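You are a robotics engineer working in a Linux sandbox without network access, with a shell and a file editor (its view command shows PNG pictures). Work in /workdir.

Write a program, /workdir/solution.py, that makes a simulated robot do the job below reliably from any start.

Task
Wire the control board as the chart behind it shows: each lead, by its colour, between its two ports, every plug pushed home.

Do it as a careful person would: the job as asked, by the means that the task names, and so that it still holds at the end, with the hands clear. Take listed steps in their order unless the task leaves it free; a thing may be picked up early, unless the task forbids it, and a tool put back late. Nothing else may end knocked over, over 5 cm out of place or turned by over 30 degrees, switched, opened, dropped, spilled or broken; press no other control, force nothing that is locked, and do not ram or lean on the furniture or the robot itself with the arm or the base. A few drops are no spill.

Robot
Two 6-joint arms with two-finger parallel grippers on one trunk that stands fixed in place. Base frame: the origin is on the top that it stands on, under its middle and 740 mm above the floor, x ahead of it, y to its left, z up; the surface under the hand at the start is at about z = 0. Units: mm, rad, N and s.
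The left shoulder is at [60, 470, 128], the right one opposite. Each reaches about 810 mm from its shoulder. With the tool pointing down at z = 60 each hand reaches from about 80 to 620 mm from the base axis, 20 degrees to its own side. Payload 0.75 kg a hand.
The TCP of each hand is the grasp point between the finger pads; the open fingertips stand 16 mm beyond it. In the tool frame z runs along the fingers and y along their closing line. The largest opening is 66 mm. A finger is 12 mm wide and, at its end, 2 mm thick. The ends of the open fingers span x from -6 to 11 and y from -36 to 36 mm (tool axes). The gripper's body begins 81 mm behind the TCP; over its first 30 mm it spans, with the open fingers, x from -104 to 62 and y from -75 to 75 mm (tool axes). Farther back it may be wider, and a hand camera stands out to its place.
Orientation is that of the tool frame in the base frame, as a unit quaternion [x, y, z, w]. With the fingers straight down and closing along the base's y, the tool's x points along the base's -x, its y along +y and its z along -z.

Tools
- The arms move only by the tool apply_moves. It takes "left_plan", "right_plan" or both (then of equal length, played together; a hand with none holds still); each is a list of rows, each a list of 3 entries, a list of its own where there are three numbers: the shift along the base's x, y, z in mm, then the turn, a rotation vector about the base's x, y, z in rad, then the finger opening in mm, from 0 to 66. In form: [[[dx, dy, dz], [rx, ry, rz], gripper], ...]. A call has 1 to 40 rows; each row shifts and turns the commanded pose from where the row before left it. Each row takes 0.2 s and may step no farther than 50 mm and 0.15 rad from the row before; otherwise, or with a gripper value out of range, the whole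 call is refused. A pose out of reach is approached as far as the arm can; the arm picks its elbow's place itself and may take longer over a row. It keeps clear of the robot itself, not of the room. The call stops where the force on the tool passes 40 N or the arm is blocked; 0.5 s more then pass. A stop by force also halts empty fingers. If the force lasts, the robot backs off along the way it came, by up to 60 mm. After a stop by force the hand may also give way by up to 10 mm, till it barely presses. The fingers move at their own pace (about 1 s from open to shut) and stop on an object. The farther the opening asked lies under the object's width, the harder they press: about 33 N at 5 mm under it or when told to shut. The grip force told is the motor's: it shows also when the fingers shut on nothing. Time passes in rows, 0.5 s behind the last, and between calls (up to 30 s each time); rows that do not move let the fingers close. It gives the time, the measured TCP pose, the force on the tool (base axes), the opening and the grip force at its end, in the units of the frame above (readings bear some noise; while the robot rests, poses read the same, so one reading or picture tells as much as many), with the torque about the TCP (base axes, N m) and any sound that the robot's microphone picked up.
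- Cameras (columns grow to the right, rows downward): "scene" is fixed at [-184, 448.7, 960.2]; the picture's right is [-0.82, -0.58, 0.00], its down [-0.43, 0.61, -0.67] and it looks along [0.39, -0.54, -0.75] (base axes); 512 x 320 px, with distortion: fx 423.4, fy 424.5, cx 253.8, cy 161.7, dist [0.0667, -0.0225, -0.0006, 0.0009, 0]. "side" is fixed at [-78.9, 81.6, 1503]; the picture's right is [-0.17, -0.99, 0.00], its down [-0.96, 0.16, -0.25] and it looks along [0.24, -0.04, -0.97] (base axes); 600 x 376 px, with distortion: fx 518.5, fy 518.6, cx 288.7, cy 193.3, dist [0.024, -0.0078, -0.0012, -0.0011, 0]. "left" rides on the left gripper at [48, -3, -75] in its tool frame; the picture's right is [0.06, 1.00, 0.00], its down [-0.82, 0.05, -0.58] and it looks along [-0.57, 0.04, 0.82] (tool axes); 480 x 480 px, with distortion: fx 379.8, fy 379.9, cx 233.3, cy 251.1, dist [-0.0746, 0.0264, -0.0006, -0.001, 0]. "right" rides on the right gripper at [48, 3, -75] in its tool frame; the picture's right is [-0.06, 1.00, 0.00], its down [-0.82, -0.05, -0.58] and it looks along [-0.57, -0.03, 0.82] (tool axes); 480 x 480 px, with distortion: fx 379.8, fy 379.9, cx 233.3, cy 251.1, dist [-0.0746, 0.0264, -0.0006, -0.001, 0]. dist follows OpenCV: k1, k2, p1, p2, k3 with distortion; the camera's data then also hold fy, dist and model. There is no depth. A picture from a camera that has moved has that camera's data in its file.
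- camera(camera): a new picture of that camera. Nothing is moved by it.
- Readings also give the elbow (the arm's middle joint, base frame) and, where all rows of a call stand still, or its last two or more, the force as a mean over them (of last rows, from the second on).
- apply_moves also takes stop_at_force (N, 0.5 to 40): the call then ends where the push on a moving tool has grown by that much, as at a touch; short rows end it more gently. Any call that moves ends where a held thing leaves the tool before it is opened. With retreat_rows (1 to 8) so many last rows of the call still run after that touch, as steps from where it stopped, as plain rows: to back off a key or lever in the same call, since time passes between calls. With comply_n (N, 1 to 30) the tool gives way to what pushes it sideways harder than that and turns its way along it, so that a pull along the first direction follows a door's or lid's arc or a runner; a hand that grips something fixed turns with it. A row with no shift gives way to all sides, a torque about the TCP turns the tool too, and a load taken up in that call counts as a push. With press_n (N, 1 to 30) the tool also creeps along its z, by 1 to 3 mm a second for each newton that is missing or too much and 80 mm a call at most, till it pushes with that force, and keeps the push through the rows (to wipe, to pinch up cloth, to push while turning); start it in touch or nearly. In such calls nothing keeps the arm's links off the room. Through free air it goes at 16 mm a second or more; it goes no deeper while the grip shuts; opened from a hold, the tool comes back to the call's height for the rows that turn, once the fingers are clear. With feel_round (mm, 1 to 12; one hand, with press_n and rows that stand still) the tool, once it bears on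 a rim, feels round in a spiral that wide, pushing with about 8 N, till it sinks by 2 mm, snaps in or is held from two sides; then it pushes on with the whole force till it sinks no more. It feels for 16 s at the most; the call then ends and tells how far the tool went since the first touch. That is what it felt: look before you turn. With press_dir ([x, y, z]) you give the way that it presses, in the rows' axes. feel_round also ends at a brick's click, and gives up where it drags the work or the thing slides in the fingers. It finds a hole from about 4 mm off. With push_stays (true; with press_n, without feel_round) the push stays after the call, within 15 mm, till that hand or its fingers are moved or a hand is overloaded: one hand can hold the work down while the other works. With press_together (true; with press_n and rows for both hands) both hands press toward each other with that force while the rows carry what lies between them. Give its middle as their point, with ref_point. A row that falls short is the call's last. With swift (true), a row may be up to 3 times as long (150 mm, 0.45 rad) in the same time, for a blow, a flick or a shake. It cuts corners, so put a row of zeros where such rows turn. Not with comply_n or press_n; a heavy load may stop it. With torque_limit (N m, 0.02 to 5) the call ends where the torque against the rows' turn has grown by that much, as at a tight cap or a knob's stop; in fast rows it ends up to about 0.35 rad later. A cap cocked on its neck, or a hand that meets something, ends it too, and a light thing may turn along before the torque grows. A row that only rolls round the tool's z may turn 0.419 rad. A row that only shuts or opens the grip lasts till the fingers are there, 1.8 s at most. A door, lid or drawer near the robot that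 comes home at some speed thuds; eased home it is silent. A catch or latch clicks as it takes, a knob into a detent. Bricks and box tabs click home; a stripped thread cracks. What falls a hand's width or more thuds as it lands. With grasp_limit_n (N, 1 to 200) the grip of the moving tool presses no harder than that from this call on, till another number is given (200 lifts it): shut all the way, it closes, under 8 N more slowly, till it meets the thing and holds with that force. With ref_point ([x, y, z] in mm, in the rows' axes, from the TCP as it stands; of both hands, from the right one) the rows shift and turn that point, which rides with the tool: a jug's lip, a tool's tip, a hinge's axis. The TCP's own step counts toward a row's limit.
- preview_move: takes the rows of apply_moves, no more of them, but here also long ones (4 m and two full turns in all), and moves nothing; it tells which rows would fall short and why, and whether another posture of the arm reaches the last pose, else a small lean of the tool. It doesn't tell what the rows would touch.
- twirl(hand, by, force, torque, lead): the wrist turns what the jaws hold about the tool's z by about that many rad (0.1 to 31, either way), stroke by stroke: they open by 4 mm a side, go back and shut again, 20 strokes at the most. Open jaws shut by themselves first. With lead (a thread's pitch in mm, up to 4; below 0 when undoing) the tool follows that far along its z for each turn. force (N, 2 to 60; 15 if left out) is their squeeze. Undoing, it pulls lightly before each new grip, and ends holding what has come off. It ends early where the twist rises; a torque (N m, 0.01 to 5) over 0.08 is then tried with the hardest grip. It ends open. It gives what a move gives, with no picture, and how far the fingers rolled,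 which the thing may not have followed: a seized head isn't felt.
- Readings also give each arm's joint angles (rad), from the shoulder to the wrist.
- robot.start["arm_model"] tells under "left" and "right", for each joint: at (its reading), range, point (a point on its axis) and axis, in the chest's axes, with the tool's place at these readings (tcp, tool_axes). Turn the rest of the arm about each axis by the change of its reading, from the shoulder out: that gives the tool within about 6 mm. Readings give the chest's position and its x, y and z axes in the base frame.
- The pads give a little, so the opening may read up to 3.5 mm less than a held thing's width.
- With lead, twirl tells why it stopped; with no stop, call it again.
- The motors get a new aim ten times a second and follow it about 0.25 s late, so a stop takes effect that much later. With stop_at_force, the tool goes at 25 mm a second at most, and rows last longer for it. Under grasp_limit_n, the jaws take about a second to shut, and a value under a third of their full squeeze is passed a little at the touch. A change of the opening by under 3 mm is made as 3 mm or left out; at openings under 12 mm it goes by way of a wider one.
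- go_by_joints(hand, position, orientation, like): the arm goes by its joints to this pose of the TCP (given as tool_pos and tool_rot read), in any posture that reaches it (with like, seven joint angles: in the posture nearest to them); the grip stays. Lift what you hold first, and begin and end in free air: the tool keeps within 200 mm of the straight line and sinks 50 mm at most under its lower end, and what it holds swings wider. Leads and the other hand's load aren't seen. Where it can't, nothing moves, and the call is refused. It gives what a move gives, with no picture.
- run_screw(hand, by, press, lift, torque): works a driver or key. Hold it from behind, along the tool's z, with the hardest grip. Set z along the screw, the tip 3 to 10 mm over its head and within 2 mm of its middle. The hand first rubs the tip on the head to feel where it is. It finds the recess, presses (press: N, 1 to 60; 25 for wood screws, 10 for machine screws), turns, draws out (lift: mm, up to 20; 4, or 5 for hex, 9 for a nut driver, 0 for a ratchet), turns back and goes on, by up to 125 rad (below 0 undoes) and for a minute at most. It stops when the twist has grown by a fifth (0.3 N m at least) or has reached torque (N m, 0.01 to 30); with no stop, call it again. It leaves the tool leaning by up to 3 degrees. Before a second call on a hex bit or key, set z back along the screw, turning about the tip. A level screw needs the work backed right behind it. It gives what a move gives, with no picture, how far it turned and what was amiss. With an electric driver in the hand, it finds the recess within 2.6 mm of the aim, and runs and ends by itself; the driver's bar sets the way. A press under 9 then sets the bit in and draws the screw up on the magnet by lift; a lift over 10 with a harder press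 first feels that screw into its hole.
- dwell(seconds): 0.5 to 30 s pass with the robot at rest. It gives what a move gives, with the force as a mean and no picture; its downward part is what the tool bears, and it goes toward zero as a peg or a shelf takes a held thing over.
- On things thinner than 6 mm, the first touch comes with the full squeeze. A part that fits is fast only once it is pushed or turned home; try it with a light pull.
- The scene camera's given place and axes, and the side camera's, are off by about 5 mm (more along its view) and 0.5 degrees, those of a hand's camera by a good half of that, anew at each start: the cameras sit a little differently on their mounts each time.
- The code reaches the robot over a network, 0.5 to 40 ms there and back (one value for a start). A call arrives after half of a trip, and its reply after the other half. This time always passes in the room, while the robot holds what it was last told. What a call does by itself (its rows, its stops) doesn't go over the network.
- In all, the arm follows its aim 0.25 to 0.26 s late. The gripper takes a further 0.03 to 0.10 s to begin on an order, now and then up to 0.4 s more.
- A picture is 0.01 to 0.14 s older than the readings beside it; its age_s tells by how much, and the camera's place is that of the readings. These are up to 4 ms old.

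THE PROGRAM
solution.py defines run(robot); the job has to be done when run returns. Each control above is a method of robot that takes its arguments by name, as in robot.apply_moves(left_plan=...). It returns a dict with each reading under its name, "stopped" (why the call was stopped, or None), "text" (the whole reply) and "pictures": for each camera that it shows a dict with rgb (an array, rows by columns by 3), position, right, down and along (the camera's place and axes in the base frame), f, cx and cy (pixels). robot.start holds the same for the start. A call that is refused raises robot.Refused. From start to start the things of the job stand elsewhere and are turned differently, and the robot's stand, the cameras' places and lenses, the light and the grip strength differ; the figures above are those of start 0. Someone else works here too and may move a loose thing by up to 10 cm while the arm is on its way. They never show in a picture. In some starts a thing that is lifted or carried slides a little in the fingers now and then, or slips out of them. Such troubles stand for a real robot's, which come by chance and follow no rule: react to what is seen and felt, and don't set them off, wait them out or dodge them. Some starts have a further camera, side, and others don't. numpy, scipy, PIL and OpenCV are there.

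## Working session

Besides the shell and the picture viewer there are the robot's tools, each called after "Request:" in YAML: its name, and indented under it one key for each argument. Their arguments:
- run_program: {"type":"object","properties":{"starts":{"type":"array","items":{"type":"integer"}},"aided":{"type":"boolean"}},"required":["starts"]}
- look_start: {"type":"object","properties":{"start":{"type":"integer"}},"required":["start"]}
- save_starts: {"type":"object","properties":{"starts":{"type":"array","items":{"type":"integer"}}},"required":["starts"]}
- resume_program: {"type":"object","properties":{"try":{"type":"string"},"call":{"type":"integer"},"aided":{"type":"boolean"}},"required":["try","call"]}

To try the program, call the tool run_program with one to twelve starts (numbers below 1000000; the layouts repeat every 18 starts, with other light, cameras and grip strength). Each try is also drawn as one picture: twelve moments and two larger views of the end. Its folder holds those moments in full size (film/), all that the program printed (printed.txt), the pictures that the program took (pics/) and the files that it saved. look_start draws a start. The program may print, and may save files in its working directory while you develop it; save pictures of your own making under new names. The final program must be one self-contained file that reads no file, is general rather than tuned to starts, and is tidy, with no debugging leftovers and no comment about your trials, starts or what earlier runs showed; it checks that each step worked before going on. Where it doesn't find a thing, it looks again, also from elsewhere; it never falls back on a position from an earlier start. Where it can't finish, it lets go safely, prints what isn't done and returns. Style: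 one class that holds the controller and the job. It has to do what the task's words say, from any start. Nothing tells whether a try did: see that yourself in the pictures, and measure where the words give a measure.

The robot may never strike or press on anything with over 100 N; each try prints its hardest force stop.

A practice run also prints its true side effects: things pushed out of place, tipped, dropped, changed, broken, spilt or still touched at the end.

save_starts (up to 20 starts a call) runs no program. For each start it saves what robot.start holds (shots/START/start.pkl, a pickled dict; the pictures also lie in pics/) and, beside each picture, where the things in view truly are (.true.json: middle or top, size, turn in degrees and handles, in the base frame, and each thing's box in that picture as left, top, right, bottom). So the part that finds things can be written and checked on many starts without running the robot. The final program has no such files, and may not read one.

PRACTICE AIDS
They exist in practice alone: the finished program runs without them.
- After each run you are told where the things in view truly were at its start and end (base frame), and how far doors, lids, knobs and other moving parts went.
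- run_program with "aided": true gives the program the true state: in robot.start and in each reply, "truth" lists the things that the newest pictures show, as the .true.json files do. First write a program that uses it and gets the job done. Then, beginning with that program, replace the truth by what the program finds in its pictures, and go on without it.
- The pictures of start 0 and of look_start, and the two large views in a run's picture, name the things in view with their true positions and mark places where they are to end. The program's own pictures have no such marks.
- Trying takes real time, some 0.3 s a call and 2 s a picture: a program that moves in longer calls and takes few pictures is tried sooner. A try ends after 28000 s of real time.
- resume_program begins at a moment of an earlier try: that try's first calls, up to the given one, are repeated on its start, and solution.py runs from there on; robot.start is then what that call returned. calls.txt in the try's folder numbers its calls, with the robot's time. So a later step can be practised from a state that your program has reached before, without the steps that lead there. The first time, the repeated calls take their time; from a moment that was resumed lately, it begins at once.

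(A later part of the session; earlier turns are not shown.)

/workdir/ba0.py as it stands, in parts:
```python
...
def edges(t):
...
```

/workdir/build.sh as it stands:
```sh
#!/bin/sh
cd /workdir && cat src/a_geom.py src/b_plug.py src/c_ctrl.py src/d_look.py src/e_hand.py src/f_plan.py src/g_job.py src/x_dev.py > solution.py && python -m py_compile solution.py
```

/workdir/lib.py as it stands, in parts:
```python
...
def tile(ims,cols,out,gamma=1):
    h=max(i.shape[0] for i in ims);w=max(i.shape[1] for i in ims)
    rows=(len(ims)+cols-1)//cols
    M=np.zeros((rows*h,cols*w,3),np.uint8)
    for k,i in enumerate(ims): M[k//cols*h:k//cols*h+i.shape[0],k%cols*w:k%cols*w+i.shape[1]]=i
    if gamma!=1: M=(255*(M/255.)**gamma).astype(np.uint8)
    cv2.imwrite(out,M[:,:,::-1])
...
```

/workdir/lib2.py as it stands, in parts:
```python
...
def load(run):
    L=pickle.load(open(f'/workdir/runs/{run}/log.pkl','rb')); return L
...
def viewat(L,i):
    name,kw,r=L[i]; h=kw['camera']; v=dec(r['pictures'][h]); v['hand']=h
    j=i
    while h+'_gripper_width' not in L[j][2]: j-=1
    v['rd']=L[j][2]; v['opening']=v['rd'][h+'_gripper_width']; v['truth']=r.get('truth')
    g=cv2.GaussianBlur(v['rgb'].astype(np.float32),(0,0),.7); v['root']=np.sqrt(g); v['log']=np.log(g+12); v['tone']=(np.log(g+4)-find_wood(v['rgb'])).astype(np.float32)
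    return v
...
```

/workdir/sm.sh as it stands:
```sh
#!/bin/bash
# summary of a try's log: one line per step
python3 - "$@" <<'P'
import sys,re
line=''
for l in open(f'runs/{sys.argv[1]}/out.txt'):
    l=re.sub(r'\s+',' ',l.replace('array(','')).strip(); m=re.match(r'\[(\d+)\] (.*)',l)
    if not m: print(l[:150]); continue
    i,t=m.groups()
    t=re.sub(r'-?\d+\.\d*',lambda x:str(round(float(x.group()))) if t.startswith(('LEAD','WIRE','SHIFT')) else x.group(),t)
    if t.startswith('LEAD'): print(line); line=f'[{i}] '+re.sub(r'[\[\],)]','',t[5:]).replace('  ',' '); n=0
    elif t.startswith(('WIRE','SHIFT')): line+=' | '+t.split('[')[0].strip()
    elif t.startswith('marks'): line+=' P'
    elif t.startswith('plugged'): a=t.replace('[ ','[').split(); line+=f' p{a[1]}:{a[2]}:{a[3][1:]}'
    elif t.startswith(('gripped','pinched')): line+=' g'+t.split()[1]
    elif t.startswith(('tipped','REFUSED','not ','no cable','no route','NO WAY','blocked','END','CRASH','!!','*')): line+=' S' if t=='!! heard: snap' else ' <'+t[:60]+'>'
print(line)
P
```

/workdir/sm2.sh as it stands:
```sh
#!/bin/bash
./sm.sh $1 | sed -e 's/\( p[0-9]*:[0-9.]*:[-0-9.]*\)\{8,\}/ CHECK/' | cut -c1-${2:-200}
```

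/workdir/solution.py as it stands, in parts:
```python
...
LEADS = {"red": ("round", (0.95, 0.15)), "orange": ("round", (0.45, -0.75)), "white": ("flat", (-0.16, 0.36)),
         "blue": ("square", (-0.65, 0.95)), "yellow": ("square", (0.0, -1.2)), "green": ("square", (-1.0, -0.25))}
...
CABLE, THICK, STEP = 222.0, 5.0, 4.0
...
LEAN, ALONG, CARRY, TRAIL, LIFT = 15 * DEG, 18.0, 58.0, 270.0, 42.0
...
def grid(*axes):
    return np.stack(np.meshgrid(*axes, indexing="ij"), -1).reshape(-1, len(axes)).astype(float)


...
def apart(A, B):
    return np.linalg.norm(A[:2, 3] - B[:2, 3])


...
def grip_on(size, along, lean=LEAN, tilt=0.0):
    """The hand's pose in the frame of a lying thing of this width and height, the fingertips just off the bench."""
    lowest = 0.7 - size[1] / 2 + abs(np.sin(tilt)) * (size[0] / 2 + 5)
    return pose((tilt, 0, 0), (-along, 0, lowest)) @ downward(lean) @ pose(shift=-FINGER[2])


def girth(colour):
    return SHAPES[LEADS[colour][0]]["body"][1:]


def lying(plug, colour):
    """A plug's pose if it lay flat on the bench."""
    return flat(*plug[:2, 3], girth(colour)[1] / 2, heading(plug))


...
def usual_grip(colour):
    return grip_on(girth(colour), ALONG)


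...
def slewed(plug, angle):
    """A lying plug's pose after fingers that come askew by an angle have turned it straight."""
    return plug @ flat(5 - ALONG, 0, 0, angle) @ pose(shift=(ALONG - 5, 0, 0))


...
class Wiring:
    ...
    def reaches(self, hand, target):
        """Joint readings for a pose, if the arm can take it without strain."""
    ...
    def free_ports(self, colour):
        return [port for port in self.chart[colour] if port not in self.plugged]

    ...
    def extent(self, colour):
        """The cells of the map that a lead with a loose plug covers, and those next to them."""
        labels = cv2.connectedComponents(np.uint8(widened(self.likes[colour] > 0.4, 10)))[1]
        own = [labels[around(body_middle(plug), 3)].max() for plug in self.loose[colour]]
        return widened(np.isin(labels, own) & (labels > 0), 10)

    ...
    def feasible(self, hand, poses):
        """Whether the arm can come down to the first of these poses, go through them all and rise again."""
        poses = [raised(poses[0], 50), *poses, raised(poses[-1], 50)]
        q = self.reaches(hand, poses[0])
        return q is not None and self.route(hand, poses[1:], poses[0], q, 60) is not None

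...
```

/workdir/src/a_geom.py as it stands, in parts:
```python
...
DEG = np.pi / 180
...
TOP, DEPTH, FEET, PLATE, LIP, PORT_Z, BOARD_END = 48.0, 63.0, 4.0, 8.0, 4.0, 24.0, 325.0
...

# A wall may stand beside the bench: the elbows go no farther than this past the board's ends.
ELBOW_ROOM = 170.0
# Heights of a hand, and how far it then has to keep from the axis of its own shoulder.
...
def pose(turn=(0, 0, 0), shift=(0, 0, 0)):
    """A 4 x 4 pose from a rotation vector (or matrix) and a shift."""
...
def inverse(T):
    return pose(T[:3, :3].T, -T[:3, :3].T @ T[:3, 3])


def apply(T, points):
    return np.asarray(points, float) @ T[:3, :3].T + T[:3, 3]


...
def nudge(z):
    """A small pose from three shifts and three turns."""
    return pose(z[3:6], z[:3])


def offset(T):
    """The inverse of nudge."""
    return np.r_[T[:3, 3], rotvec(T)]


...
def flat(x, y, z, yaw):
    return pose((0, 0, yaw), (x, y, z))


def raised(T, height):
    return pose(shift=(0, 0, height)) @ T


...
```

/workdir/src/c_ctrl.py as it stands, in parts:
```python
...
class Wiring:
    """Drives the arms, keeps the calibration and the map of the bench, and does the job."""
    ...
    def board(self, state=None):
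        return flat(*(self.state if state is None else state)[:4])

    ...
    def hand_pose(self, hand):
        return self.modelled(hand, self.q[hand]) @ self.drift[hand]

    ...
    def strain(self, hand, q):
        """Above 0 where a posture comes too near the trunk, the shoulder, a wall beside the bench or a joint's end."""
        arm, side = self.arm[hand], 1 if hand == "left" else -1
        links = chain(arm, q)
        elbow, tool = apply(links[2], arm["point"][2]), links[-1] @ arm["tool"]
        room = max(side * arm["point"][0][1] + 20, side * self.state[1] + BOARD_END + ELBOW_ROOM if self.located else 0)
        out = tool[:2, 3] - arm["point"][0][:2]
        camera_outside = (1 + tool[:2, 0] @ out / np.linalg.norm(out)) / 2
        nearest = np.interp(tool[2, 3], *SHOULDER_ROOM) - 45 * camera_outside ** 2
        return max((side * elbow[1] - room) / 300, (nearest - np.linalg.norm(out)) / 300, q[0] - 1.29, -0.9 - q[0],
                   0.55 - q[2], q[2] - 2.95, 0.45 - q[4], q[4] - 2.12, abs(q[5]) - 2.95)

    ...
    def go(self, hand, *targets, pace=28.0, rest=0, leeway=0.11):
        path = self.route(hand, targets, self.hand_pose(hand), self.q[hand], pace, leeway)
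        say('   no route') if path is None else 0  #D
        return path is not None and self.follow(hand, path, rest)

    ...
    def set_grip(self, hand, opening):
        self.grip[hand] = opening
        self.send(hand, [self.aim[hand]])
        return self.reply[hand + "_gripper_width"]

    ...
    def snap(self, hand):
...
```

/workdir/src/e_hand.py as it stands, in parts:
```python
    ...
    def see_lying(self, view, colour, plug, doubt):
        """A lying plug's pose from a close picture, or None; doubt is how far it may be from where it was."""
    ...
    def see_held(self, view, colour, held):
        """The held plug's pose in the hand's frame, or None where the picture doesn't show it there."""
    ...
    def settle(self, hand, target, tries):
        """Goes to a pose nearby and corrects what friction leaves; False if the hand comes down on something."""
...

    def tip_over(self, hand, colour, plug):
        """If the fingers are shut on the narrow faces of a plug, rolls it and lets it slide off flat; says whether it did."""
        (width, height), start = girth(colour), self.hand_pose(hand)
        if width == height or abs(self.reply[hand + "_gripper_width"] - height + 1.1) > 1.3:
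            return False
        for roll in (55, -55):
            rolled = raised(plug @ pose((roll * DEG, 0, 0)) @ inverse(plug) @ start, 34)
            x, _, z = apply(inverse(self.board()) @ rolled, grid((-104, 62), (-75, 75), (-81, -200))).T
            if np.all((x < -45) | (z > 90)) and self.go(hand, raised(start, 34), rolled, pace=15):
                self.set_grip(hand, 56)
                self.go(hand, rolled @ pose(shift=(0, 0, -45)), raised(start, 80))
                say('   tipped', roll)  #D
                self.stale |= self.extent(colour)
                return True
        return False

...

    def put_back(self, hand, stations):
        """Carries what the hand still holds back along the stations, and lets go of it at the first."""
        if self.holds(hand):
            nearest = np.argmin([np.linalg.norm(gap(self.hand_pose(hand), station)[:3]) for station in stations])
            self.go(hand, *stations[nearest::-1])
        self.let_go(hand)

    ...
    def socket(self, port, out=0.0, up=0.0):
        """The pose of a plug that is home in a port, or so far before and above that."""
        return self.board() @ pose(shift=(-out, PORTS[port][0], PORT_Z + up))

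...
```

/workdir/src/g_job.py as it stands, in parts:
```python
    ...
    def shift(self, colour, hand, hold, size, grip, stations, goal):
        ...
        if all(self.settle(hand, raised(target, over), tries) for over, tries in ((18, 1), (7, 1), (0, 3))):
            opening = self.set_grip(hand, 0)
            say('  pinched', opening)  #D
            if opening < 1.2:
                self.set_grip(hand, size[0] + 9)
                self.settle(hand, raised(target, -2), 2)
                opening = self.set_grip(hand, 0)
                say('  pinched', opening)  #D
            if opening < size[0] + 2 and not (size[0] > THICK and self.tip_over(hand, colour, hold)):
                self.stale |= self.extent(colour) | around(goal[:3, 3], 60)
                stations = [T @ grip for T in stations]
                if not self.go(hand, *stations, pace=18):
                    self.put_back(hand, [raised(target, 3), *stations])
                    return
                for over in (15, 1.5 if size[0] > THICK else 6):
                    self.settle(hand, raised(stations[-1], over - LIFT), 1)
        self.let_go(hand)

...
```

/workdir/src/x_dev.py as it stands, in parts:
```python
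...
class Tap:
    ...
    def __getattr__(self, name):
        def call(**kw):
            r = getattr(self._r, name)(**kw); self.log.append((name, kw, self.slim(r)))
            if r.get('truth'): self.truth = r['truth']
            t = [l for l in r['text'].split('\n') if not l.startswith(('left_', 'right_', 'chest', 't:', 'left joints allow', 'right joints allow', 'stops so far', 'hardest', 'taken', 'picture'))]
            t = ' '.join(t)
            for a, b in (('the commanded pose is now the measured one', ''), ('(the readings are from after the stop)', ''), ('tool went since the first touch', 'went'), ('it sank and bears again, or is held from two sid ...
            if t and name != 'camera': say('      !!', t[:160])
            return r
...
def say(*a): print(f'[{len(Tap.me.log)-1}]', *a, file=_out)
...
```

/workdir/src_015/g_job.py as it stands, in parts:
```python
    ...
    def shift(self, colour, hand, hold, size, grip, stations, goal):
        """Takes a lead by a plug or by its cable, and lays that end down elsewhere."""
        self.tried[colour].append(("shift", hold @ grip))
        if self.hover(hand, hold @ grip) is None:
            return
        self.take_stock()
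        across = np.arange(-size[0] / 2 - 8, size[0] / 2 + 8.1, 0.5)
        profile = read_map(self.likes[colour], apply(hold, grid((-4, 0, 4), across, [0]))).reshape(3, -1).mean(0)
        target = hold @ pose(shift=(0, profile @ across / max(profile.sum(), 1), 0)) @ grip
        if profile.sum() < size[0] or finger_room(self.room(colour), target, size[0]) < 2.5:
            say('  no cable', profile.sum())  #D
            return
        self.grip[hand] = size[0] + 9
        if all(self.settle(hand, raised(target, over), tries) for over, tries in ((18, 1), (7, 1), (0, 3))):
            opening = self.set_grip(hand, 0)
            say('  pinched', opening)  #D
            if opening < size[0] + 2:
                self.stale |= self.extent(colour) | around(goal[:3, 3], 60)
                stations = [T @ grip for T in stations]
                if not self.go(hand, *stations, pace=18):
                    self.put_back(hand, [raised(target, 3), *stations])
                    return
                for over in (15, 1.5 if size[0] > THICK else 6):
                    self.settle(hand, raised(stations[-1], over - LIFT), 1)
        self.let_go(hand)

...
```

```bash
cd /workdir && python - <<'E'
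from lib2 import *
L=load('020_start29')
last=None
for i in range(340,905):
    for t in L[i][2].get('truth') or []:
        if t['name']=='white plug' and t['centre'][2]<22 and t['centre'][0]<395:
            s=(tuple(np.round(np.array(t['centre'])/6)),round(t['tilt']/8))
            if s!=last: print(i,np.round(t['centre']),round(t['yaw']),round(t['tilt']),end=' | ')
            last=s
ims=[]
for i in (680,845,857,860,875,891):
    while L[i][0]!='camera': i+=1
    v=viewat(L,i); im=v['rgb'].copy(); cv2.putText(im,str(i),(3,14),0,.5,(255,255,0)); ims.append(im)
tile(ims,3,'v/a.png')
E
```

```text
340 [374. 325.   6.] -1 90 | 340 [368.  64.   6.] 179 90 | 341 [374. 325.   6.] -1 90 | 341 [368.  64.   6.] 179 90 | 342 [374. 325.   6.] -1 90 | 342 [368.  64.   6.] 179 90 | 343 [374. 325.   6.] -1 90 | 343 [368.  64.   6.] 179 90 | 344 [374. 325.   6.] -1 90 | 344 [368.  64.   6.] 179 90 | 345 [374. 325.   6.] -1 90 | 345 [368.  64.   6.] 179 90 | 346 [374. 325.   6.] -1 90 | 346 [368.  64.   6.] 179 90 | 347 [374. 325.   6.] -1 90 | 347 [368.  64.   6.] 179 90 | 348 [373. 325.   6.] -1 90 | 348 [368.  64.   6.] 179 90 | 351 [379. -21.   9.] -68 90 | 352 [377. -21.   6.] -67 90 | 355 [387.  31.  21.] -90 90 | 355 [377. -21.   6.] -67 90 | 356 [387.  31.  21.] -90 90 | 356 [377. -21.   6.] -67 90 | 357 [380. -32.   6.] -80 90 | 367 [380. -34.   6.] -82 90 | 384 [380. -48.   6.] -96 90 | 385 [330. 147.  16.] 5 61 | 386 [336. 152.  11.] -55 83 | 387 [336. 158.  15.] -123 100 | 389 [340. 161.  17.] 167 103 | 390 [344. 139.   9.] 27 86 | 404 [361. 108.   9.] 1 87 | 405 [361. 108.   9.] 1 84 | 408 [360. 108.   9.] 3 85 | 409 [300. 137.  21.] 61 59 | 410 [304. 144.  15.] 85 79 | 411 [308. 150.  13.] 107 89 | 413 [317. 157.   8.] 66 89 | 424 [308. 164.   8.] 94 90 | 426 [280. 184.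  15.] 108 75 | 427 [278. 186.  11.] 150 85 | 429 [277. 183.  12.] 147 85 | 430 [277. 184.  12.] 147 85 | 559 [252. 170.  10.] -178 89 | 584 [258. 170.  10.] 161 86 | 585 [259. 206.  12.] -165 78 | 586 [254. 199.   8.] -156 88 | 589 [256. 198.   8.] -157 88 | 590 [248. 193.   7.] -154 86 | 608 [238. 199.  12.] -147 83 | 609 [238. 199.   8.] -142 85 | 611 [240. 193.   8.] -146 84 | 622 [240. 193.  10.] -146 91 | 626 [240. 192.   7.] -146 85 | 629 [335. 172.  10.] 136 90 | 665 [336. 174.   8.] 161 90 | 666 [325. 173.  16.] 40 62 | 667 [323. 182.  11.] 50 77 | 668 [323. 187.   9.] 56 88 | 670 [329. 182.   9.] 135 89 | 685 [326. 183.   8.] 26 89 | 686 [326. 180.  11.] 55 82 | 688 [324. 180.   9.] 144 90 | 702 [324. 180.  10.] 47 80 | 704 [321. 180.   9.] 145 90 | 713 [312. 184.  10.] 153 90 | 715 [277. 178.  12.] 86 74 | 716 [276. 180.  10.] 86 83 | 718 [274. 179.  10.] 171 89 | 734 [271. 175.  11.] 103 85 | 749 [269. 173.  11.] 77 83 | 750 [266. 168.  15.] -76 92 | 752 [264. 167.  10.] 172 90 | 765 [265. 167.  10.] 84 84 | 768 [259. 164.  10.] 173 89 | 816 [258. 163.  12.] 97 84 | 819 [256. 162.  10.] 174 89 | 830 [254. 161.  10.] 86 82 | 833 [248. 167.  11.] 95 82 | 835 [247. 165.  10.] -176 90 | 852 [237. 156.  10.] -171 90 | 864 [233. 155.  10.] -172 89 | 868 [226. 145.  10.] -165 90 | 883 [226. 145.  10.] 104 83 | 884 [226. 148.  11.] 106 84 | 886 [226. 144.  10.] -166 90 | 900 [221. 138.  10.] -163 90 | 
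```

View /workdir/v/a.png

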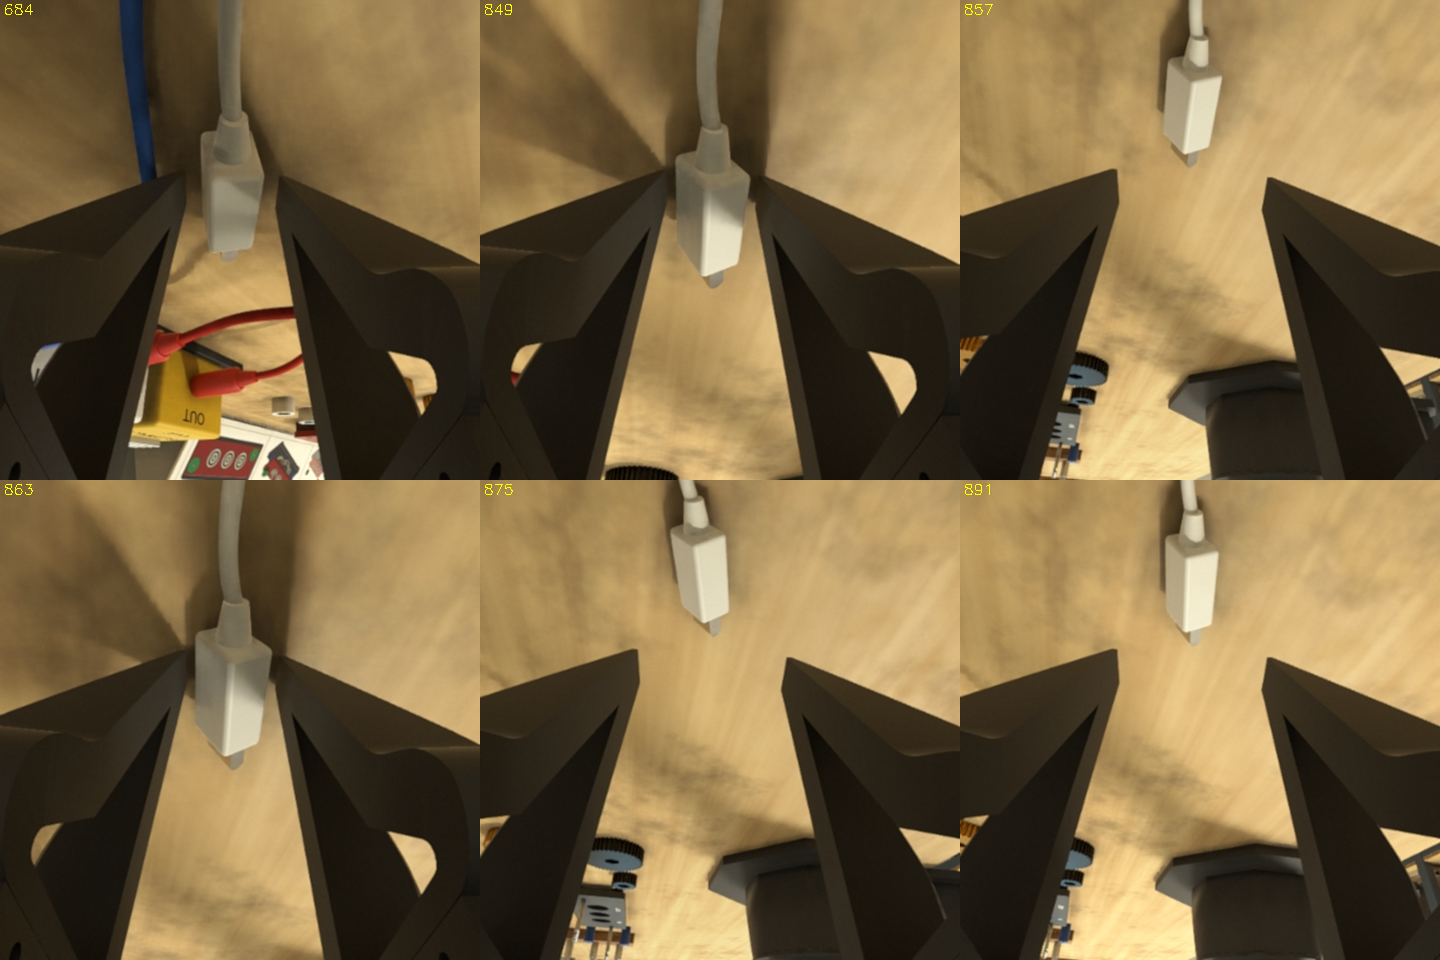

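```bash
cd /workdir && cp -r src src_022 && python - <<'E'
import re
def sub(f,a,b):
    s=open('src/'+f).read(); assert s.count(a)==1,(f,a,s.count(a)); open('src/'+f,'w').write(s.replace(a,b))
sub('a_geom.py','''# A wall may stand beside the bench: the elbows go no farther than this past the board's ends.
ELBOW_ROOM = 170.0''','''# A wall may stand beside the bench: elbows and hands go no farther than this past the board's ends.
SIDE_ROOM = 170.0''')
sub('c_ctrl.py','BOARD_END + ELBOW_ROOM','BOARD_END + SIDE_ROOM')
sub('c_ctrl.py','''        return max((side * elbow[1] - room) / 300, (nearest - np.linalg.norm(out)) / 300, q[0] - 1.29, -0.9 - q[0],
                   0.55 - q[2], q[2] - 2.95, 0.45 - q[4], q[4] - 2.12, abs(q[5]) - 2.95)''',
'''        return max((max(side * elbow[1], side * tool[1, 3]) - room) / 300, (nearest - np.linalg.norm(out)) / 300,
                   q[0] - 1.29, -0.9 - q[0], 0.55 - q[2], q[2] - 2.95, 0.45 - q[4], q[4] - 2.12, abs(q[5]) - 2.95)''')
s=open('src/e_hand.py').read()
a=s.index('    def tip_over('); b=s.index('    def put_back(')
s=s[:a]+'''    def close_on(self, hand, width):
        """Shuts the fingers, and once more if they stop on a plug's edges; says whether they hold it across this width."""
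        opening = self.set_grip(hand, 0)
        if width - 0.5 < opening < width + 6:
            self.set_grip(hand, opening + 4)
            opening = self.set_grip(hand, 0)
        say('   gripped', opening)  #D
        return width - 2.7 < opening < width + 1

    def rolled(self, hand, colour):
        """Whether the shut fingers have a square plug by its narrow faces or by its edges."""
        (width, height), opening = girth(colour), self.reply[hand + "_gripper_width"]
        return width > height and (abs(opening - height + 1.1) < 1.3 or width + 1 < opening < width + 6)

    def clears_modules(self, target):
        """Whether the body of a tilted hand stays off the modules and the plugs in them."""
        x, _, z = apply(inverse(self.board()) @ target, grid((-104, 62), (-75, 75), (-81, -200))).T
        return np.all((x < -45) | (z > TOP + 12))

    def grip_tilted(self, hand, colour, plug):
        """Tries from either side to catch a plug that its cable holds rolled; says whether that worked."""
        width = girth(colour)[0]
        for side in (1, -1):
            targets = [plug @ grip_on(girth(colour), ALONG, LEAN, side * tilt * DEG) for tilt in (30, 24, 18)]
            for target in [T for T in targets if self.clears_modules(T) and self.feasible(hand, [T])][:1]:
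                self.set_grip(hand, width + 9)
                if self.go(hand, *(T @ pose(shift=(0, 0, -24)) for T in (self.hand_pose(hand), target)), rest=1):
                    self.settle(hand, raised(target, -0.7), 3)
                    if self.close_on(hand, width):
                        return True
        return False

    def tip_over(self, hand, colour, plug):
        """Lifts a plug that is held by its narrow faces, rolls it and lets it slide off flat."""
        start, grip = raised(plug @ usual_grip(colour), 36), usual_grip(colour)
        roll = 55 * DEG * (-1) ** sum(kind == "tip" for kind, _ in self.tried[colour])
        self.tried[colour].append(("tip", plug))
        self.stale |= self.extent(colour)
        anchors = [self.socket(port) for port in self.chart[colour] if port in self.plugged]
        places = sorted(grid((0, 40, 80, 120), (0, 30, -30, 60, -60, 90, -90), (1, -1)),
                        key=lambda place: place[0] + abs(place[1]) + 150 * (place[2] < 0))
        for back, yaw, way in places:
            place = pose(shift=-back * self.board()[:3, 0]) @ raised(plug, 36) @ flat(0, 0, 0, yaw * DEG)
            end = place @ pose((way * roll, 0, 0)) @ grip
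            path = [start, place @ grip, end, end @ pose(shift=(0, 0, -45))]
            if (self.clears_modules(end) and all(apart(place, T) <= max(apart(plug, T), CABLE + 20) for T in anchors)
                    and self.feasible(hand, path) and self.go(hand, *path[:3], pace=15)):
                self.set_grip(hand, 56)
                self.go(hand, path[3], raised(path[1], 50))
                say('   tipped', round(way * roll / DEG), back, yaw)  #D
                return

    def pick(self, hand, colour, plug, slew):
        """Takes a lying plug by its sides and lifts it; gives its pose in the hand's frame, or None."""
        width = girth(colour)[0]
        self.grip[hand] = width + 9 + 15 * abs(slew)
        for over, tries in ((18, 1), (7, 1), (0, 3)):
            level, pitch = slewed(lying(plug, colour), slew), np.clip(np.arcsin(plug[2, 0]), -18 * DEG, 12 * DEG)
            grip = grip_on(girth(colour), ALONG, LEAN + pitch)
            if abs(pitch) < 6 * DEG or self.reaches(hand, level @ grip) is None:
                grip = usual_grip(colour)
            if not self.settle(hand, raised(level @ grip, over), tries):
                return None
            if over != 7:
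                seen = self.see_lying(self.snap(hand), colour, plug, 2.5)
                plug = plug if seen is None else seen
        shift = offset(grip @ inverse(self.hand_pose(hand)) @ slewed(plug, slew)) * [1, 0, 1, 0, 1, 0]
        if not self.close_on(hand, width):
            if not self.rolled(hand, colour):
                return None
            if not self.grip_tilted(hand, colour, level):
                if self.rolled(hand, colour):
                    self.tip_over(hand, colour, level)
                return None
            grip, shift = usual_grip(colour), np.array([0, 0, -2.0, 0, 0, 0])
        self.go(hand, raised(self.hand_pose(hand), 10), raised(level @ grip, 30), rest=1)
        return self.see_held(self.snap(hand), colour, inverse(grip) @ nudge(shift))

'''+s[b:]
open('src/e_hand.py','w').write(s)
sub('g_job.py','''            if opening < size[0] + 2 and not (size[0] > THICK and self.tip_over(hand, colour, hold)):
''','''            if opening < size[0] + 2:
''')
sub('x_dev.py','''            if r.get('truth'): self.truth = r['truth']
''','''            if r.get('truth'): self.truth = r['truth']
            if r.get('t', 0) > 2300: raise TimeoutError('too long')
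''')
E
cat > src/e12.py <<'E'


_close = Wiring.close_on; _pick = Wiring.pick; FORCED = set()
def pick2(self, hand, colour, plug, slew):
    held = _pick(self, hand, colour, plug, slew)
    key = colour, len(self.free_ports(colour))
    if held is not None and LEADS[colour][0] != 'round' and key not in FORCED:
        FORCED.add(key); say('   tipped FORCED')
        self.tip_over(hand, colour, slewed(lying(plug, colour), slew)); self.tried[colour].clear()
        return None
    return held
Wiring.pick = pick2
E
./build.sh && cat src/e12.py >> solution.py && python -m py_compile solution.py
```

```text
(no output)
```

Request:
run_program:
  starts: [30,31,32,33]
  aided: true

```text
start 30: the program ran to its end; ended at 2303 s after 1284 calls; force stops 0; side effects: none; picture: runs/023_start30/film.png
truly, at the start (base frame, mm): red lead middle [282.0, 147.0, 3.0]; red plug middle [284.0, 278.0, 6.0], turned -1.0 degrees; red plug middle [279.0, 16.0, 6.0], turned 179.0 degrees; blue lead middle [151.0, 44.0, 3.0]; blue plug middle [124.0, 173.0, 7.0], turned 12.0 degrees; blue plug middle [178.0, -86.0, 7.0], turned -168.0 degrees; white lead middle [362.0, 155.0, 3.0]; white plug middle [336.0, 283.0, 6.0], turned 11.0 degrees; white plug middle [387.0, 27.0, 6.0], turned -169.0 degrees; orange lead middle [363.0, -238.0, 3.0]; orange plug middle [333.0, -111.0, 6.0], turned 13.0 degrees; orange plug middle [392.0, -365.0, 6.0], turned -167.0 degrees; yellow lead middle [162.0, -113.0, 9.0]; yellow plug middle [174.0, 18.0, 7.0], turned -6.0 degrees; yellow plug middle [149.0, -245.0, 7.0], turned 174.0 degrees; green lead middle [224.0, -183.0, 3.0]
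truly, at the end (base frame, mm): red lead middle [333.0, 202.0, 18.0]; red plug middle [406.0, 242.0, 24.0], turned -90.0 degrees; red plug middle [406.0, 183.0, 25.0], turned -90.0 degrees; blue lead middle [347.0, 68.0, 18.0]; blue plug middle [407.0, 141.0, 24.0], turned -90.0 degrees; blue plug middle [407.0, 24.0, 23.0], turned -91.0 degrees; white lead middle [336.0, 23.0, 17.0]; white plug middle [405.0, 82.0, 24.0], turned -90.0 degrees; white plug middle [405.0, -19.0, 24.0], turned -90.0 degrees; orange lead middle [337.0, -118.0, 13.0]; orange plug middle [406.0, -61.0, 24.0], turned -90.0 degrees; orange plug middle [406.0, -162.0, 24.0], turned -90.0 degrees; yellow lead middle [312.0, -174.0, 33.0]; yellow plug middle [327.0, -105.0, 8.0], turned -63.0 degrees; yellow plug middle [407.0, -221.0, 24.0], turned -89.0 degrees; green lead middle [333.0, -301.0, 17.0]
crash TimeoutError('too long')

start 31: the program ran to its end; ended at 1382 s after 865 calls; force stops 1, the hardest at 47 N; side effects: none; picture: runs/023_start31/film.png
truly, at the start (base frame, mm): red lead middle [281.0, 115.0, 3.0]; red plug middle [278.0, 246.0, 6.0], turned 1.0 degrees; red plug middle [285.0, -15.0, 6.0], turned -179.0 degrees; blue lead middle [169.0, 101.0, 3.0]; blue plug middle [187.0, 232.0, 7.0], turned -8.0 degrees; blue plug middle [151.0, -31.0, 7.0], turned 172.0 degrees; white lead middle [334.0, 118.0, 3.0]; white plug middle [340.0, 249.0, 6.0], turned -3.0 degrees; white plug middle [328.0, -12.0, 6.0], turned 177.0 degrees; orange lead middle [390.0, -177.0, 3.0]; orange plug middle [386.0, -46.0, 6.0], turned 2.0 degrees; orange plug middle [394.0, -308.0, 6.0], turned -178.0 degrees; yellow lead middle [198.0, -236.0, 3.0];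 yellow plug middle [155.0, -110.0, 7.0], turned 19.0 degrees; yellow plug middle [241.0, -361.0, 7.0], turned -161.0 degrees; green lead middle [324.0, -235.0, 3.0]
truly, at the end (base frame, mm): red lead middle [334.0, 199.0, 15.0]; red plug middle [406.0, 242.0, 24.0], turned -89.0 degrees; red plug middle [406.0, 182.0, 24.0], turned -88.0 degrees; blue lead middle [337.0, 76.0, 18.0]; blue plug middle [407.0, 141.0, 24.0], turned -90.0 degrees; blue plug middle [407.0, 23.0, 24.0], turned -89.0 degrees; white lead middle [336.0, 24.0, 16.0]; white plug middle [406.0, 82.0, 24.0], turned -90.0 degrees; white plug middle [405.0, -19.0, 24.0], turned -90.0 degrees; orange lead middle [336.0, -119.0, 13.0]; orange plug middle [405.0, -61.0, 23.0], turned -92.0 degrees; orange plug middle [405.0, -162.0, 23.0], turned -91.0 degrees; yellow lead middle [338.0, -168.0, 18.0]; yellow plug middle [407.0, -103.0, 24.0], turned -90.0 degrees; yellow plug middle [407.0, -221.0, 24.0], turned -90.0 degrees; green lead middle [332.0, -301.0, 16.0]
All leads are wired.

start 32: the program ran to its end; ended at 2303 s after 1519 calls; force stops 2, the hardest at 42 N; side effects: none; picture: runs/023_start32/film.png
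truly, at the start (base frame, mm): red lead middle [294.0, 162.0, 3.0]; red plug middle [288.0, 293.0, 6.0], turned 3.0 degrees; red plug middle [300.0, 32.0, 6.0], turned -177.0 degrees; blue lead middle [164.0, 82.0, 3.0]; blue plug middle [167.0, 215.0, 7.0], turned -2.0 degrees; blue plug middle [160.0, -50.0, 7.0], turned 178.0 degrees; white lead middle [348.0, 147.0, 3.0]; white plug middle [357.0, 277.0, 6.0], turned -4.0 degrees; white plug middle [339.0, 17.0, 6.0], turned 176.0 degrees; orange lead middle [394.0, -266.0, 3.0]; orange plug middle [391.0, -135.0, 6.0], turned 1.0 degrees; orange plug middle [396.0, -397.0, 6.0], turned -179.0 degrees; yellow lead middle [196.0, -229.0, 3.0]; yellow plug middle [211.0, -98.0, 7.0], turned -7.0 degrees; yellow plug middle [180.0, -361.0, 7.0], turned 173.0 degrees; green lead middle [295.0, -247.0, 3.0]
truly, at the end (base frame, mm): red lead middle [334.0, 201.0, 19.0]; red plug middle [406.0, 242.0, 24.0], turned -90.0 degrees; red plug middle [406.0, 183.0, 25.0], turned -90.0 degrees; blue lead middle [336.0, 77.0, 19.0]; blue plug middle [408.0, 141.0, 24.0], turned -90.0 degrees; blue plug middle [408.0, 23.0, 24.0], turned -90.0 degrees; white lead middle [341.0, 18.0, 13.0]; white plug middle [406.0, 82.0, 24.0], turned -90.0 degrees; white plug middle [405.0, -19.0, 24.0], turned -90.0 degrees; orange lead middle [331.0, -139.0, 9.0]; orange plug middle [385.0, -61.0, 6.0], turned -53.0 degrees; orange plug middle [406.0, -162.0, 24.0], turned -90.0 degrees; yellow lead middle [287.0, -174.0, 24.0]; yellow plug middle [200.0, -101.0, 10.0], turned -12.0 degrees; yellow plug middle [407.0, -221.0, 25.0], turned -90.0 degrees; green lead middle [332.0, -300.0, 16.0]
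crash TimeoutError('too long')

start 33: the program ran to its end; ended at 1529 s after 984 calls; force stops 0; side effects: none; picture: runs/023_start33/film.png
truly, at the start (base frame, mm): red lead middle [288.0, 153.0, 3.0]; red plug middle [288.0, 284.0, 6.0], turned 0.0 degrees; red plug middle [288.0, 22.0, 6.0], turned 180.0 degrees; blue lead middle [172.0, 105.0, 3.0]; blue plug middle [169.0, 236.0, 7.0], turned -1.0 degrees; blue plug middle [167.0, -29.0, 7.0], turned 179.0 degrees; white lead middle [334.0, 126.0, 3.0]; white plug middle [327.0, 256.0, 6.0], turned 3.0 degrees; white plug middle [342.0, -4.0, 6.0], turned -177.0 degrees; orange lead middle [350.0, -211.0, 3.0]; orange plug middle [374.0, -82.0, 6.0], turned -11.0 degrees; orange plug middle [326.0, -339.0, 6.0], turned 169.0 degrees; yellow lead middle [166.0, -81.0, 9.0]; yellow plug middle [153.0, 50.0, 7.0], turned 6.0 degrees; yellow plug middle [178.0, -214.0, 7.0], turned -175.0 degrees; green lead middle [291.0, -235.0, 3.0]
truly, at the end (base frame, mm): red lead middle [334.0, 201.0, 15.0]; red plug middle [406.0, 242.0, 24.0], turned -90.0 degrees; red plug middle [405.0, 183.0, 23.0], turned -88.0 degrees; blue lead middle [337.0, 75.0, 19.0]; blue plug middle [407.0, 141.0, 24.0], turned -90.0 degrees; blue plug middle [407.0, 23.0, 24.0], turned -90.0 degrees; white lead middle [336.0, 24.0, 17.0]; white plug middle [405.0, 82.0, 24.0], turned -90.0 degrees; white plug middle [405.0, -19.0, 24.0], turned -90.0 degrees; orange lead middle [336.0, -119.0, 18.0]; orange plug middle [406.0, -61.0, 24.0], turned -92.0 degrees; orange plug middle [406.0, -162.0, 24.0], turned -91.0 degrees; yellow lead middle [338.0, -168.0, 24.0]; yellow plug middle [407.0, -103.0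, 24.0], turned -90.0 degrees; yellow plug middle [407.0, -221.0, 24.0], turned -90.0 degrees; green lead middle [334.0, -282.0, 24.0]
All leads are wired.
```

```bash
cd /workdir; for s in 30 32; do echo == $s; ./sm2.sh 023_start$s 170 | sed -e 's/<tipped FORCED>/F/' | cut -c1-150; done
```

```text
== 30

[69] white -28 50 -78 -88 344 102 t 141 | WIRE 113 left 3 0 g14.8 F <tipped 55 120.0 0.0>
[98] white -52 98 -48 -222 333 114 t 207 | WIRE 65 left 5 0 g14.8 P P P S p5:0.83:0.1
[161] white -215 184 114 t 282 | WIRE 87 left 3 -24 g14.8 F <tipped 55 0.0 0.0>
[178] white -227 170 120 t 316 | WIRE 89 left 3 -24 g14.8 P S p3:1.0:0.2
[218] orange -91 -58 102 -24 -342 -78 t 380 | WIRE 49 right 6 0 g11.3 P P S p6:1.0:0.5
[262] orange -116 -228 -84 t 434 | WIRE 51 right 8 0 g11.3 P S p8:0.54:1.4
[298] red -135 39 -90 -134 332 84 t 487 | WIRE 48 left 0 0 g11.3 P p0:1.0:-5.3 S p0:0.98:0.7
[347] red -158 82 -102 t 547 | WIRE 59 left 1 0 g11.3 P S p1:0.94:0.9
[384] green -233 -284 -108 -157 -4 72 t 598 | WIRE 48 right 11 0 g14.8 F <tipped -55 0.0 0.0>
[403] green -241 -285 -108 -154 -8 66 t 633 | WIRE 48 right 11 0 g14.8 P S p11:0.14:0.5 p11:0.94:0.8
[439] green -185 -105 108 t 682 | WIRE 56 right 10 0 g14.8 F <tipped 55 0.0 0.0>
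[454] green -193 -110 114 t 710 | WIRE 57 right 10 0 g14.8 P S p10:0.87:0.
[494] yellow -271 -222 -96 -241 66 78 t 762 | WIRE 70 right 9 12 g14.8 F <tipped -55 0.0 0.0>
[513] yellow -282 -224 -96 -242 65 78 t 794 | SHIFT 28 left 16 inf g14.8
[533] yellow -288 -234 -96 -166 17 42 t 844 | WIRE 118 right 7 0 g14.8 P P S p7:1.0:0.4
[577] yellow -260 -170 -150 t 894 | SHIFT 66 right 5 inf g2.3
[594] yellow -169 -238 -96 t 926 | WIRE 51 right 9 0 g14.8 F <!! heard: pop> <tipped -55 0.0 90.0>
[611] yellow -175 -276 -30 t 957 | WIRE 37 right 9 0 g14.8 P P S p9:1.0:0.3
[659] blue -238 -64 -78 -298 224 96 t 1011 | SHIFT 29 right 16 inf g14.8 <blocked [2.2 1. 9.4] [2.4, -0.2, 11.3]>
[679] blue -148 10 -24 -300 230 96 t 1071 | WIRE 122 left 4 0 g14.8 F <tipped -55 80.0 -60.0>
[695] blue -224 0 -78 -315 246 126 t 1101 | SHIFT 24 right 16 inf g14.8
[715] blue -154 19 -60 -320 260 126 t 1161 | WIRE 121 left 4 0 g14.8 P S p4:1.0:0.3
[749] blue -257 171 138 t 1206 | SHIFT 75 left 5 inf g2.7
[768] blue -161 240 90 t 1244 | WIRE 53 left 2 0 g14.8 F <tipped 55 0.0 -90.0>
[785] blue -183 230 54 t 1275 | WIRE 46 left 2 0 g14.8 P S CHECK
[1079] yellow t 1731 <NO WAY>
[1108] yellow -36 -113 96 t 1818 <NO WAY>
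[1149] yellow t 1931 <NO WAY>
[1168] yellow -11 59 84 t 1973 <NO WAY>
[1171] yellow -35 -106 96 t 1980 | SHIFT 208 right 5 inf <no cable 9.223148>
[1201] yellow t 2075 <NO WAY>
[1234] yellow t 2192 <NO WAY>
[1258] yellow -35 -117 96 t 2246 <NO WAY>
File "solution.py", line 1931, in run
w = Wiring(tap); w.run(); say('END t', w.reply['t'], 'snaps', w.snaps, sorted(w.plugged))
~~~~~^^
File "solution.py", line 1879, in run
self.wire_all()
~~~~~~~~~~~~~^^
File "solution.py", line 1850, in wire_all
self.advance(colour, steps_left > 0)
~~~~~~~~~~~~^^^^^^^^^^^^^^^^^^^^^^^^
File "solution.py", line 1820, in advance
self.look_for(colour)
~~~~~~~~~~~~~^^^^^^^^
File "solution.py", line 1528, in look_for
self.survey(wanted)
~~~~~~~~~~~^^^^^^^^
File "solution.py", line 1218, in survey
self.overlook(point)
~~~~~~~~~~~~~^^^^^^^
File "solution.py", line 1199, in overlook
if self.travel(hand, target, rest=2):
~~~~~~~~~~~^^^^^^^^^^^^^^^^^^^^^^
File "solution.py", line 1079, in travel
return self.follow(hand, path, rest)
~~~~~~~~~~~^^^^^^^^^^^^^^^^^^
File "solution.py", line 937, in follow
if not self.send(hand, aims + aims[-1:] * rest):
~~~~~~~~~^^^^^^^^^^^^^^^^^^^^^^^^^^^^^^^
File "solution.py", line 910, in send
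self.reply = self.robot.apply_moves(**{hand + "_plan": rows})
~~~~~~~~~~~~~~~~~~~~~~^^^^^^^^^^^^^^^^^^^^^^^^^^
File "solution.py", line 1904, in call
if r.get('t', 0) > 2300: raise TimeoutError('too long')
^^^^^^^^^^^^^^^^^^^^^^^^^^^^^^
TimeoutError: too long

[1271] yellow -11 56 90 t 2274 | SHIFT 214 right 5 inf g2.7 <CRASH Traceback (most recent call last):>
== 32

[66] orange -23 -372 -91 -29 -82 89 t 127 | WIRE 96 right 8 0 g11.3 P S p8:0.48:1.4
[104] orange -54 41 35 t 188 | SHIFT 63 right 5 inf g1.9
[124] orange -155 44 83 t 233 | WIRE 59 right 6 0 g11.4 P P S p6:0.96:0.4
[182] white -81 38 -97 -60 335 83 t 314 | WIRE 69 left 5 0 g14.8 F <tipped -55 120.0 0.0>
[201] white -74 293 47 -225 38 -115 t 352 | WIRE 66 left 5 0 g14.8 P S p5:0.84:-0.
[235] white -122 227 83 t 401 | SHIFT 71 left 5 inf g2.5
[253] white -93 210 59 t 439 | WIRE 49 left 3 0 g14.8 F <tipped 55 40.0 -60.0>
[277] white -144 221 47 t 495 | WIRE 158 left 3 0 <not takeable False>
[282] white -145 222 47 t 512 | WIRE 305 left 3 0 g14.8 P P p3:1.0:-1.5 S p3:1.0:-1.2 p3:1.0:0.2
[364] green -125 -352 -91 -128 -62 89 t 615 | WIRE 78 right 11 0 g14.8 F <tipped 55 0.0 90.0>
[382] green -120 -394 -43 -196 -142 71 t 648 | WIRE 96 right 11 0 g14.8 P S p11:1.0:0.8
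[415] green -195 -138 78 t 690 | SHIFT 58 right 5 inf g2.5
[433] green -173 -106 102 t 721 | WIRE 55 right 10 0 g14.8 F <tipped 55 0.0 0.0>
[450] green -194 -112 108 t 750 | WIRE 56 right 10 0 g14.8 P P S p10:0.86:0.7
[500] red -148 283 90 -131 -8 -90 t 820 | WIRE 48 left 0 0 g11.3 P S p0:0.95:0.7
[531] red -165 81 -102 t 861 | WIRE 60 left 1 0 g11.4 P S p1:0.87:0.8
[567] yellow -243 -332 -102 -207 -52 72 t 910 | WIRE 65 right 7 0 g14.8 F <tipped 55 0.0 0.0>
[584] yellow -239 -331 -90 -229 -51 84 t 939 | WIRE 65 right 7 0 g14.8 P S p7:1.0:0.4
[619] yellow -228 -218 -132 t 987 | SHIFT 46 right 16 inf g14.8
[637] yellow -177 -224 -96 t 1025 | WIRE 52 right 9 0 g14.8 F <!! heard: pop> <tipped -55 0.0 90.0>
[653] yellow -184 -242 -18 t 1058 | WIRE 35 right 9 0 g14.8 P P S p9:1.0:0.3
[699] blue -250 266 84 -258 -26 -90 t 1113 | WIRE 62 left 2 0 g14.8 F <tipped 55 0.0 0.0>
[714] blue -245 268 84 -261 -18 -96 t 1140 | WIRE 63 left 2 0 g14.8 P P S p2:1.0:-0.1
[756] blue -245 43 -138 t 1188 | WIRE 74 left 4 0 g14.8 F <tipped -55 0.0 30.0>
[772] blue -252 54 -126 t 1219 | WIRE 71 left 4 0 g14.8 P S CHECK
[988] white -3 19 -18 t 1506 | SHIFT 66 left 5 inf g0.3 g0.3 <!! heard: pop>
[1010] white -130 -64 -84 t 1554 | SHIFT 343 left 16 519 g14.8
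[1030] white -151 -46 -90 t 1599 | WIRE 61 right 5 0 g14.8 P S p5:0.8:0.1
[1074] yellow -12 54 96 t 1677 | SHIFT 274 right 5 inf g0.9 g0.8
[1094] yellow -52 49 72 t 1710 | SHIFT 186 right 5 inf g1.6 <!! heard: pop>
[1113] yellow -38 -65 -6 t 1751 | SHIFT 171 right 5 inf g1.9
[1131] yellow -123 -28 54 t 1783 | WIRE 48 right 7 0 g11.9 g11.9 <blocked [-2.5 4.6 6.1] [-6.4, -7.7, 10.8]> g0.0
[1156] yellow -102 -37 42 t 1818 | WIRE 105 right 7 0 g11.9 g16.1
[1181] yellow -103 -35 42 t 1848 | WIRE 225 right 7 0 g11.8 g15.4
[1203] yellow -106 -36 42 t 1878 | SHIFT 64 right 5 345 g2.0
[1220] yellow -179 -31 90 t 1910 | WIRE 57 right 7 0 <not takeable True>
[1224] yellow -180 -36 90 t 1922 | WIRE 177 right 7 0 g11.9 g11.9 g11.9 <tipped 55 0.0 -60.0>
[1251] yellow -200 -45 66 t 1965 | WIRE 53 right 7 0 g11.9 g11.9 <tipped 55 0.0 30.0>
[1272] yellow -213 -46 78 t 2000 | WIRE 176 right 7 0 g12.0 <!! row 2 (right hand): FORCE at 42 N ;> <blocked [ 2.7 -1.9 2.8] [-0.4, -0.6, 2.8]> g11.9
File "solution.py", line 1931, in run
w = Wiring(tap); w.run(); say('END t', w.reply['t'], 'snaps', w.snaps, sorted(w.plugged))
~~~~~^^
File "solution.py", line 1879, in run
self.wire_all()
~~~~~~~~~~~~~^^
File "solution.py", line 1839, in wire_all
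self.survey(self.stale)
~~~~~~~~~~~^^^^^^^^^^^^
File "solution.py", line 1218, in survey
self.overlook(point)
~~~~~~~~~~~~~^^^^^^^
File "solution.py", line 1199, in overlook
if self.travel(hand, target, rest=2):
~~~~~~~~~~~^^^^^^^^^^^^^^^^^^^^^^
File "solution.py", line 1079, in travel
return self.follow(hand, path, rest)
~~~~~~~~~~~^^^^^^^^^^^^^^^^^^
File "solution.py", line 937, in follow
if not self.send(hand, aims + aims[-1:] * rest):
~~~~~~~~~^^^^^^^^^^^^^^^^^^^^^^^^^^^^^^^
File "solution.py", line 910, in send
self.reply = self.robot.apply_moves(**{hand + "_plan": rows})
~~~~~~~~~~~~~~~~~~~~~~^^^^^^^^^^^^^^^^^^^^^^^^^^
File "solution.py", line 1904, in call
if r.get('t', 0) > 2300: raise TimeoutError('too long')
^^^^^^^^^^^^^^^^^^^^^^^^^^^^^^
TimeoutError: too long

[1292] yellow -215 -47 78 t 2033 | WIRE 176 right 7 0 g11.9 g11.8 <tipped 55 0.0 0.0> p0:0.87:1. p0:0.91:1.1 p1:0.78:0.6 p1:0.76:0.8 p2:1.0:-0.1 <!! r
```

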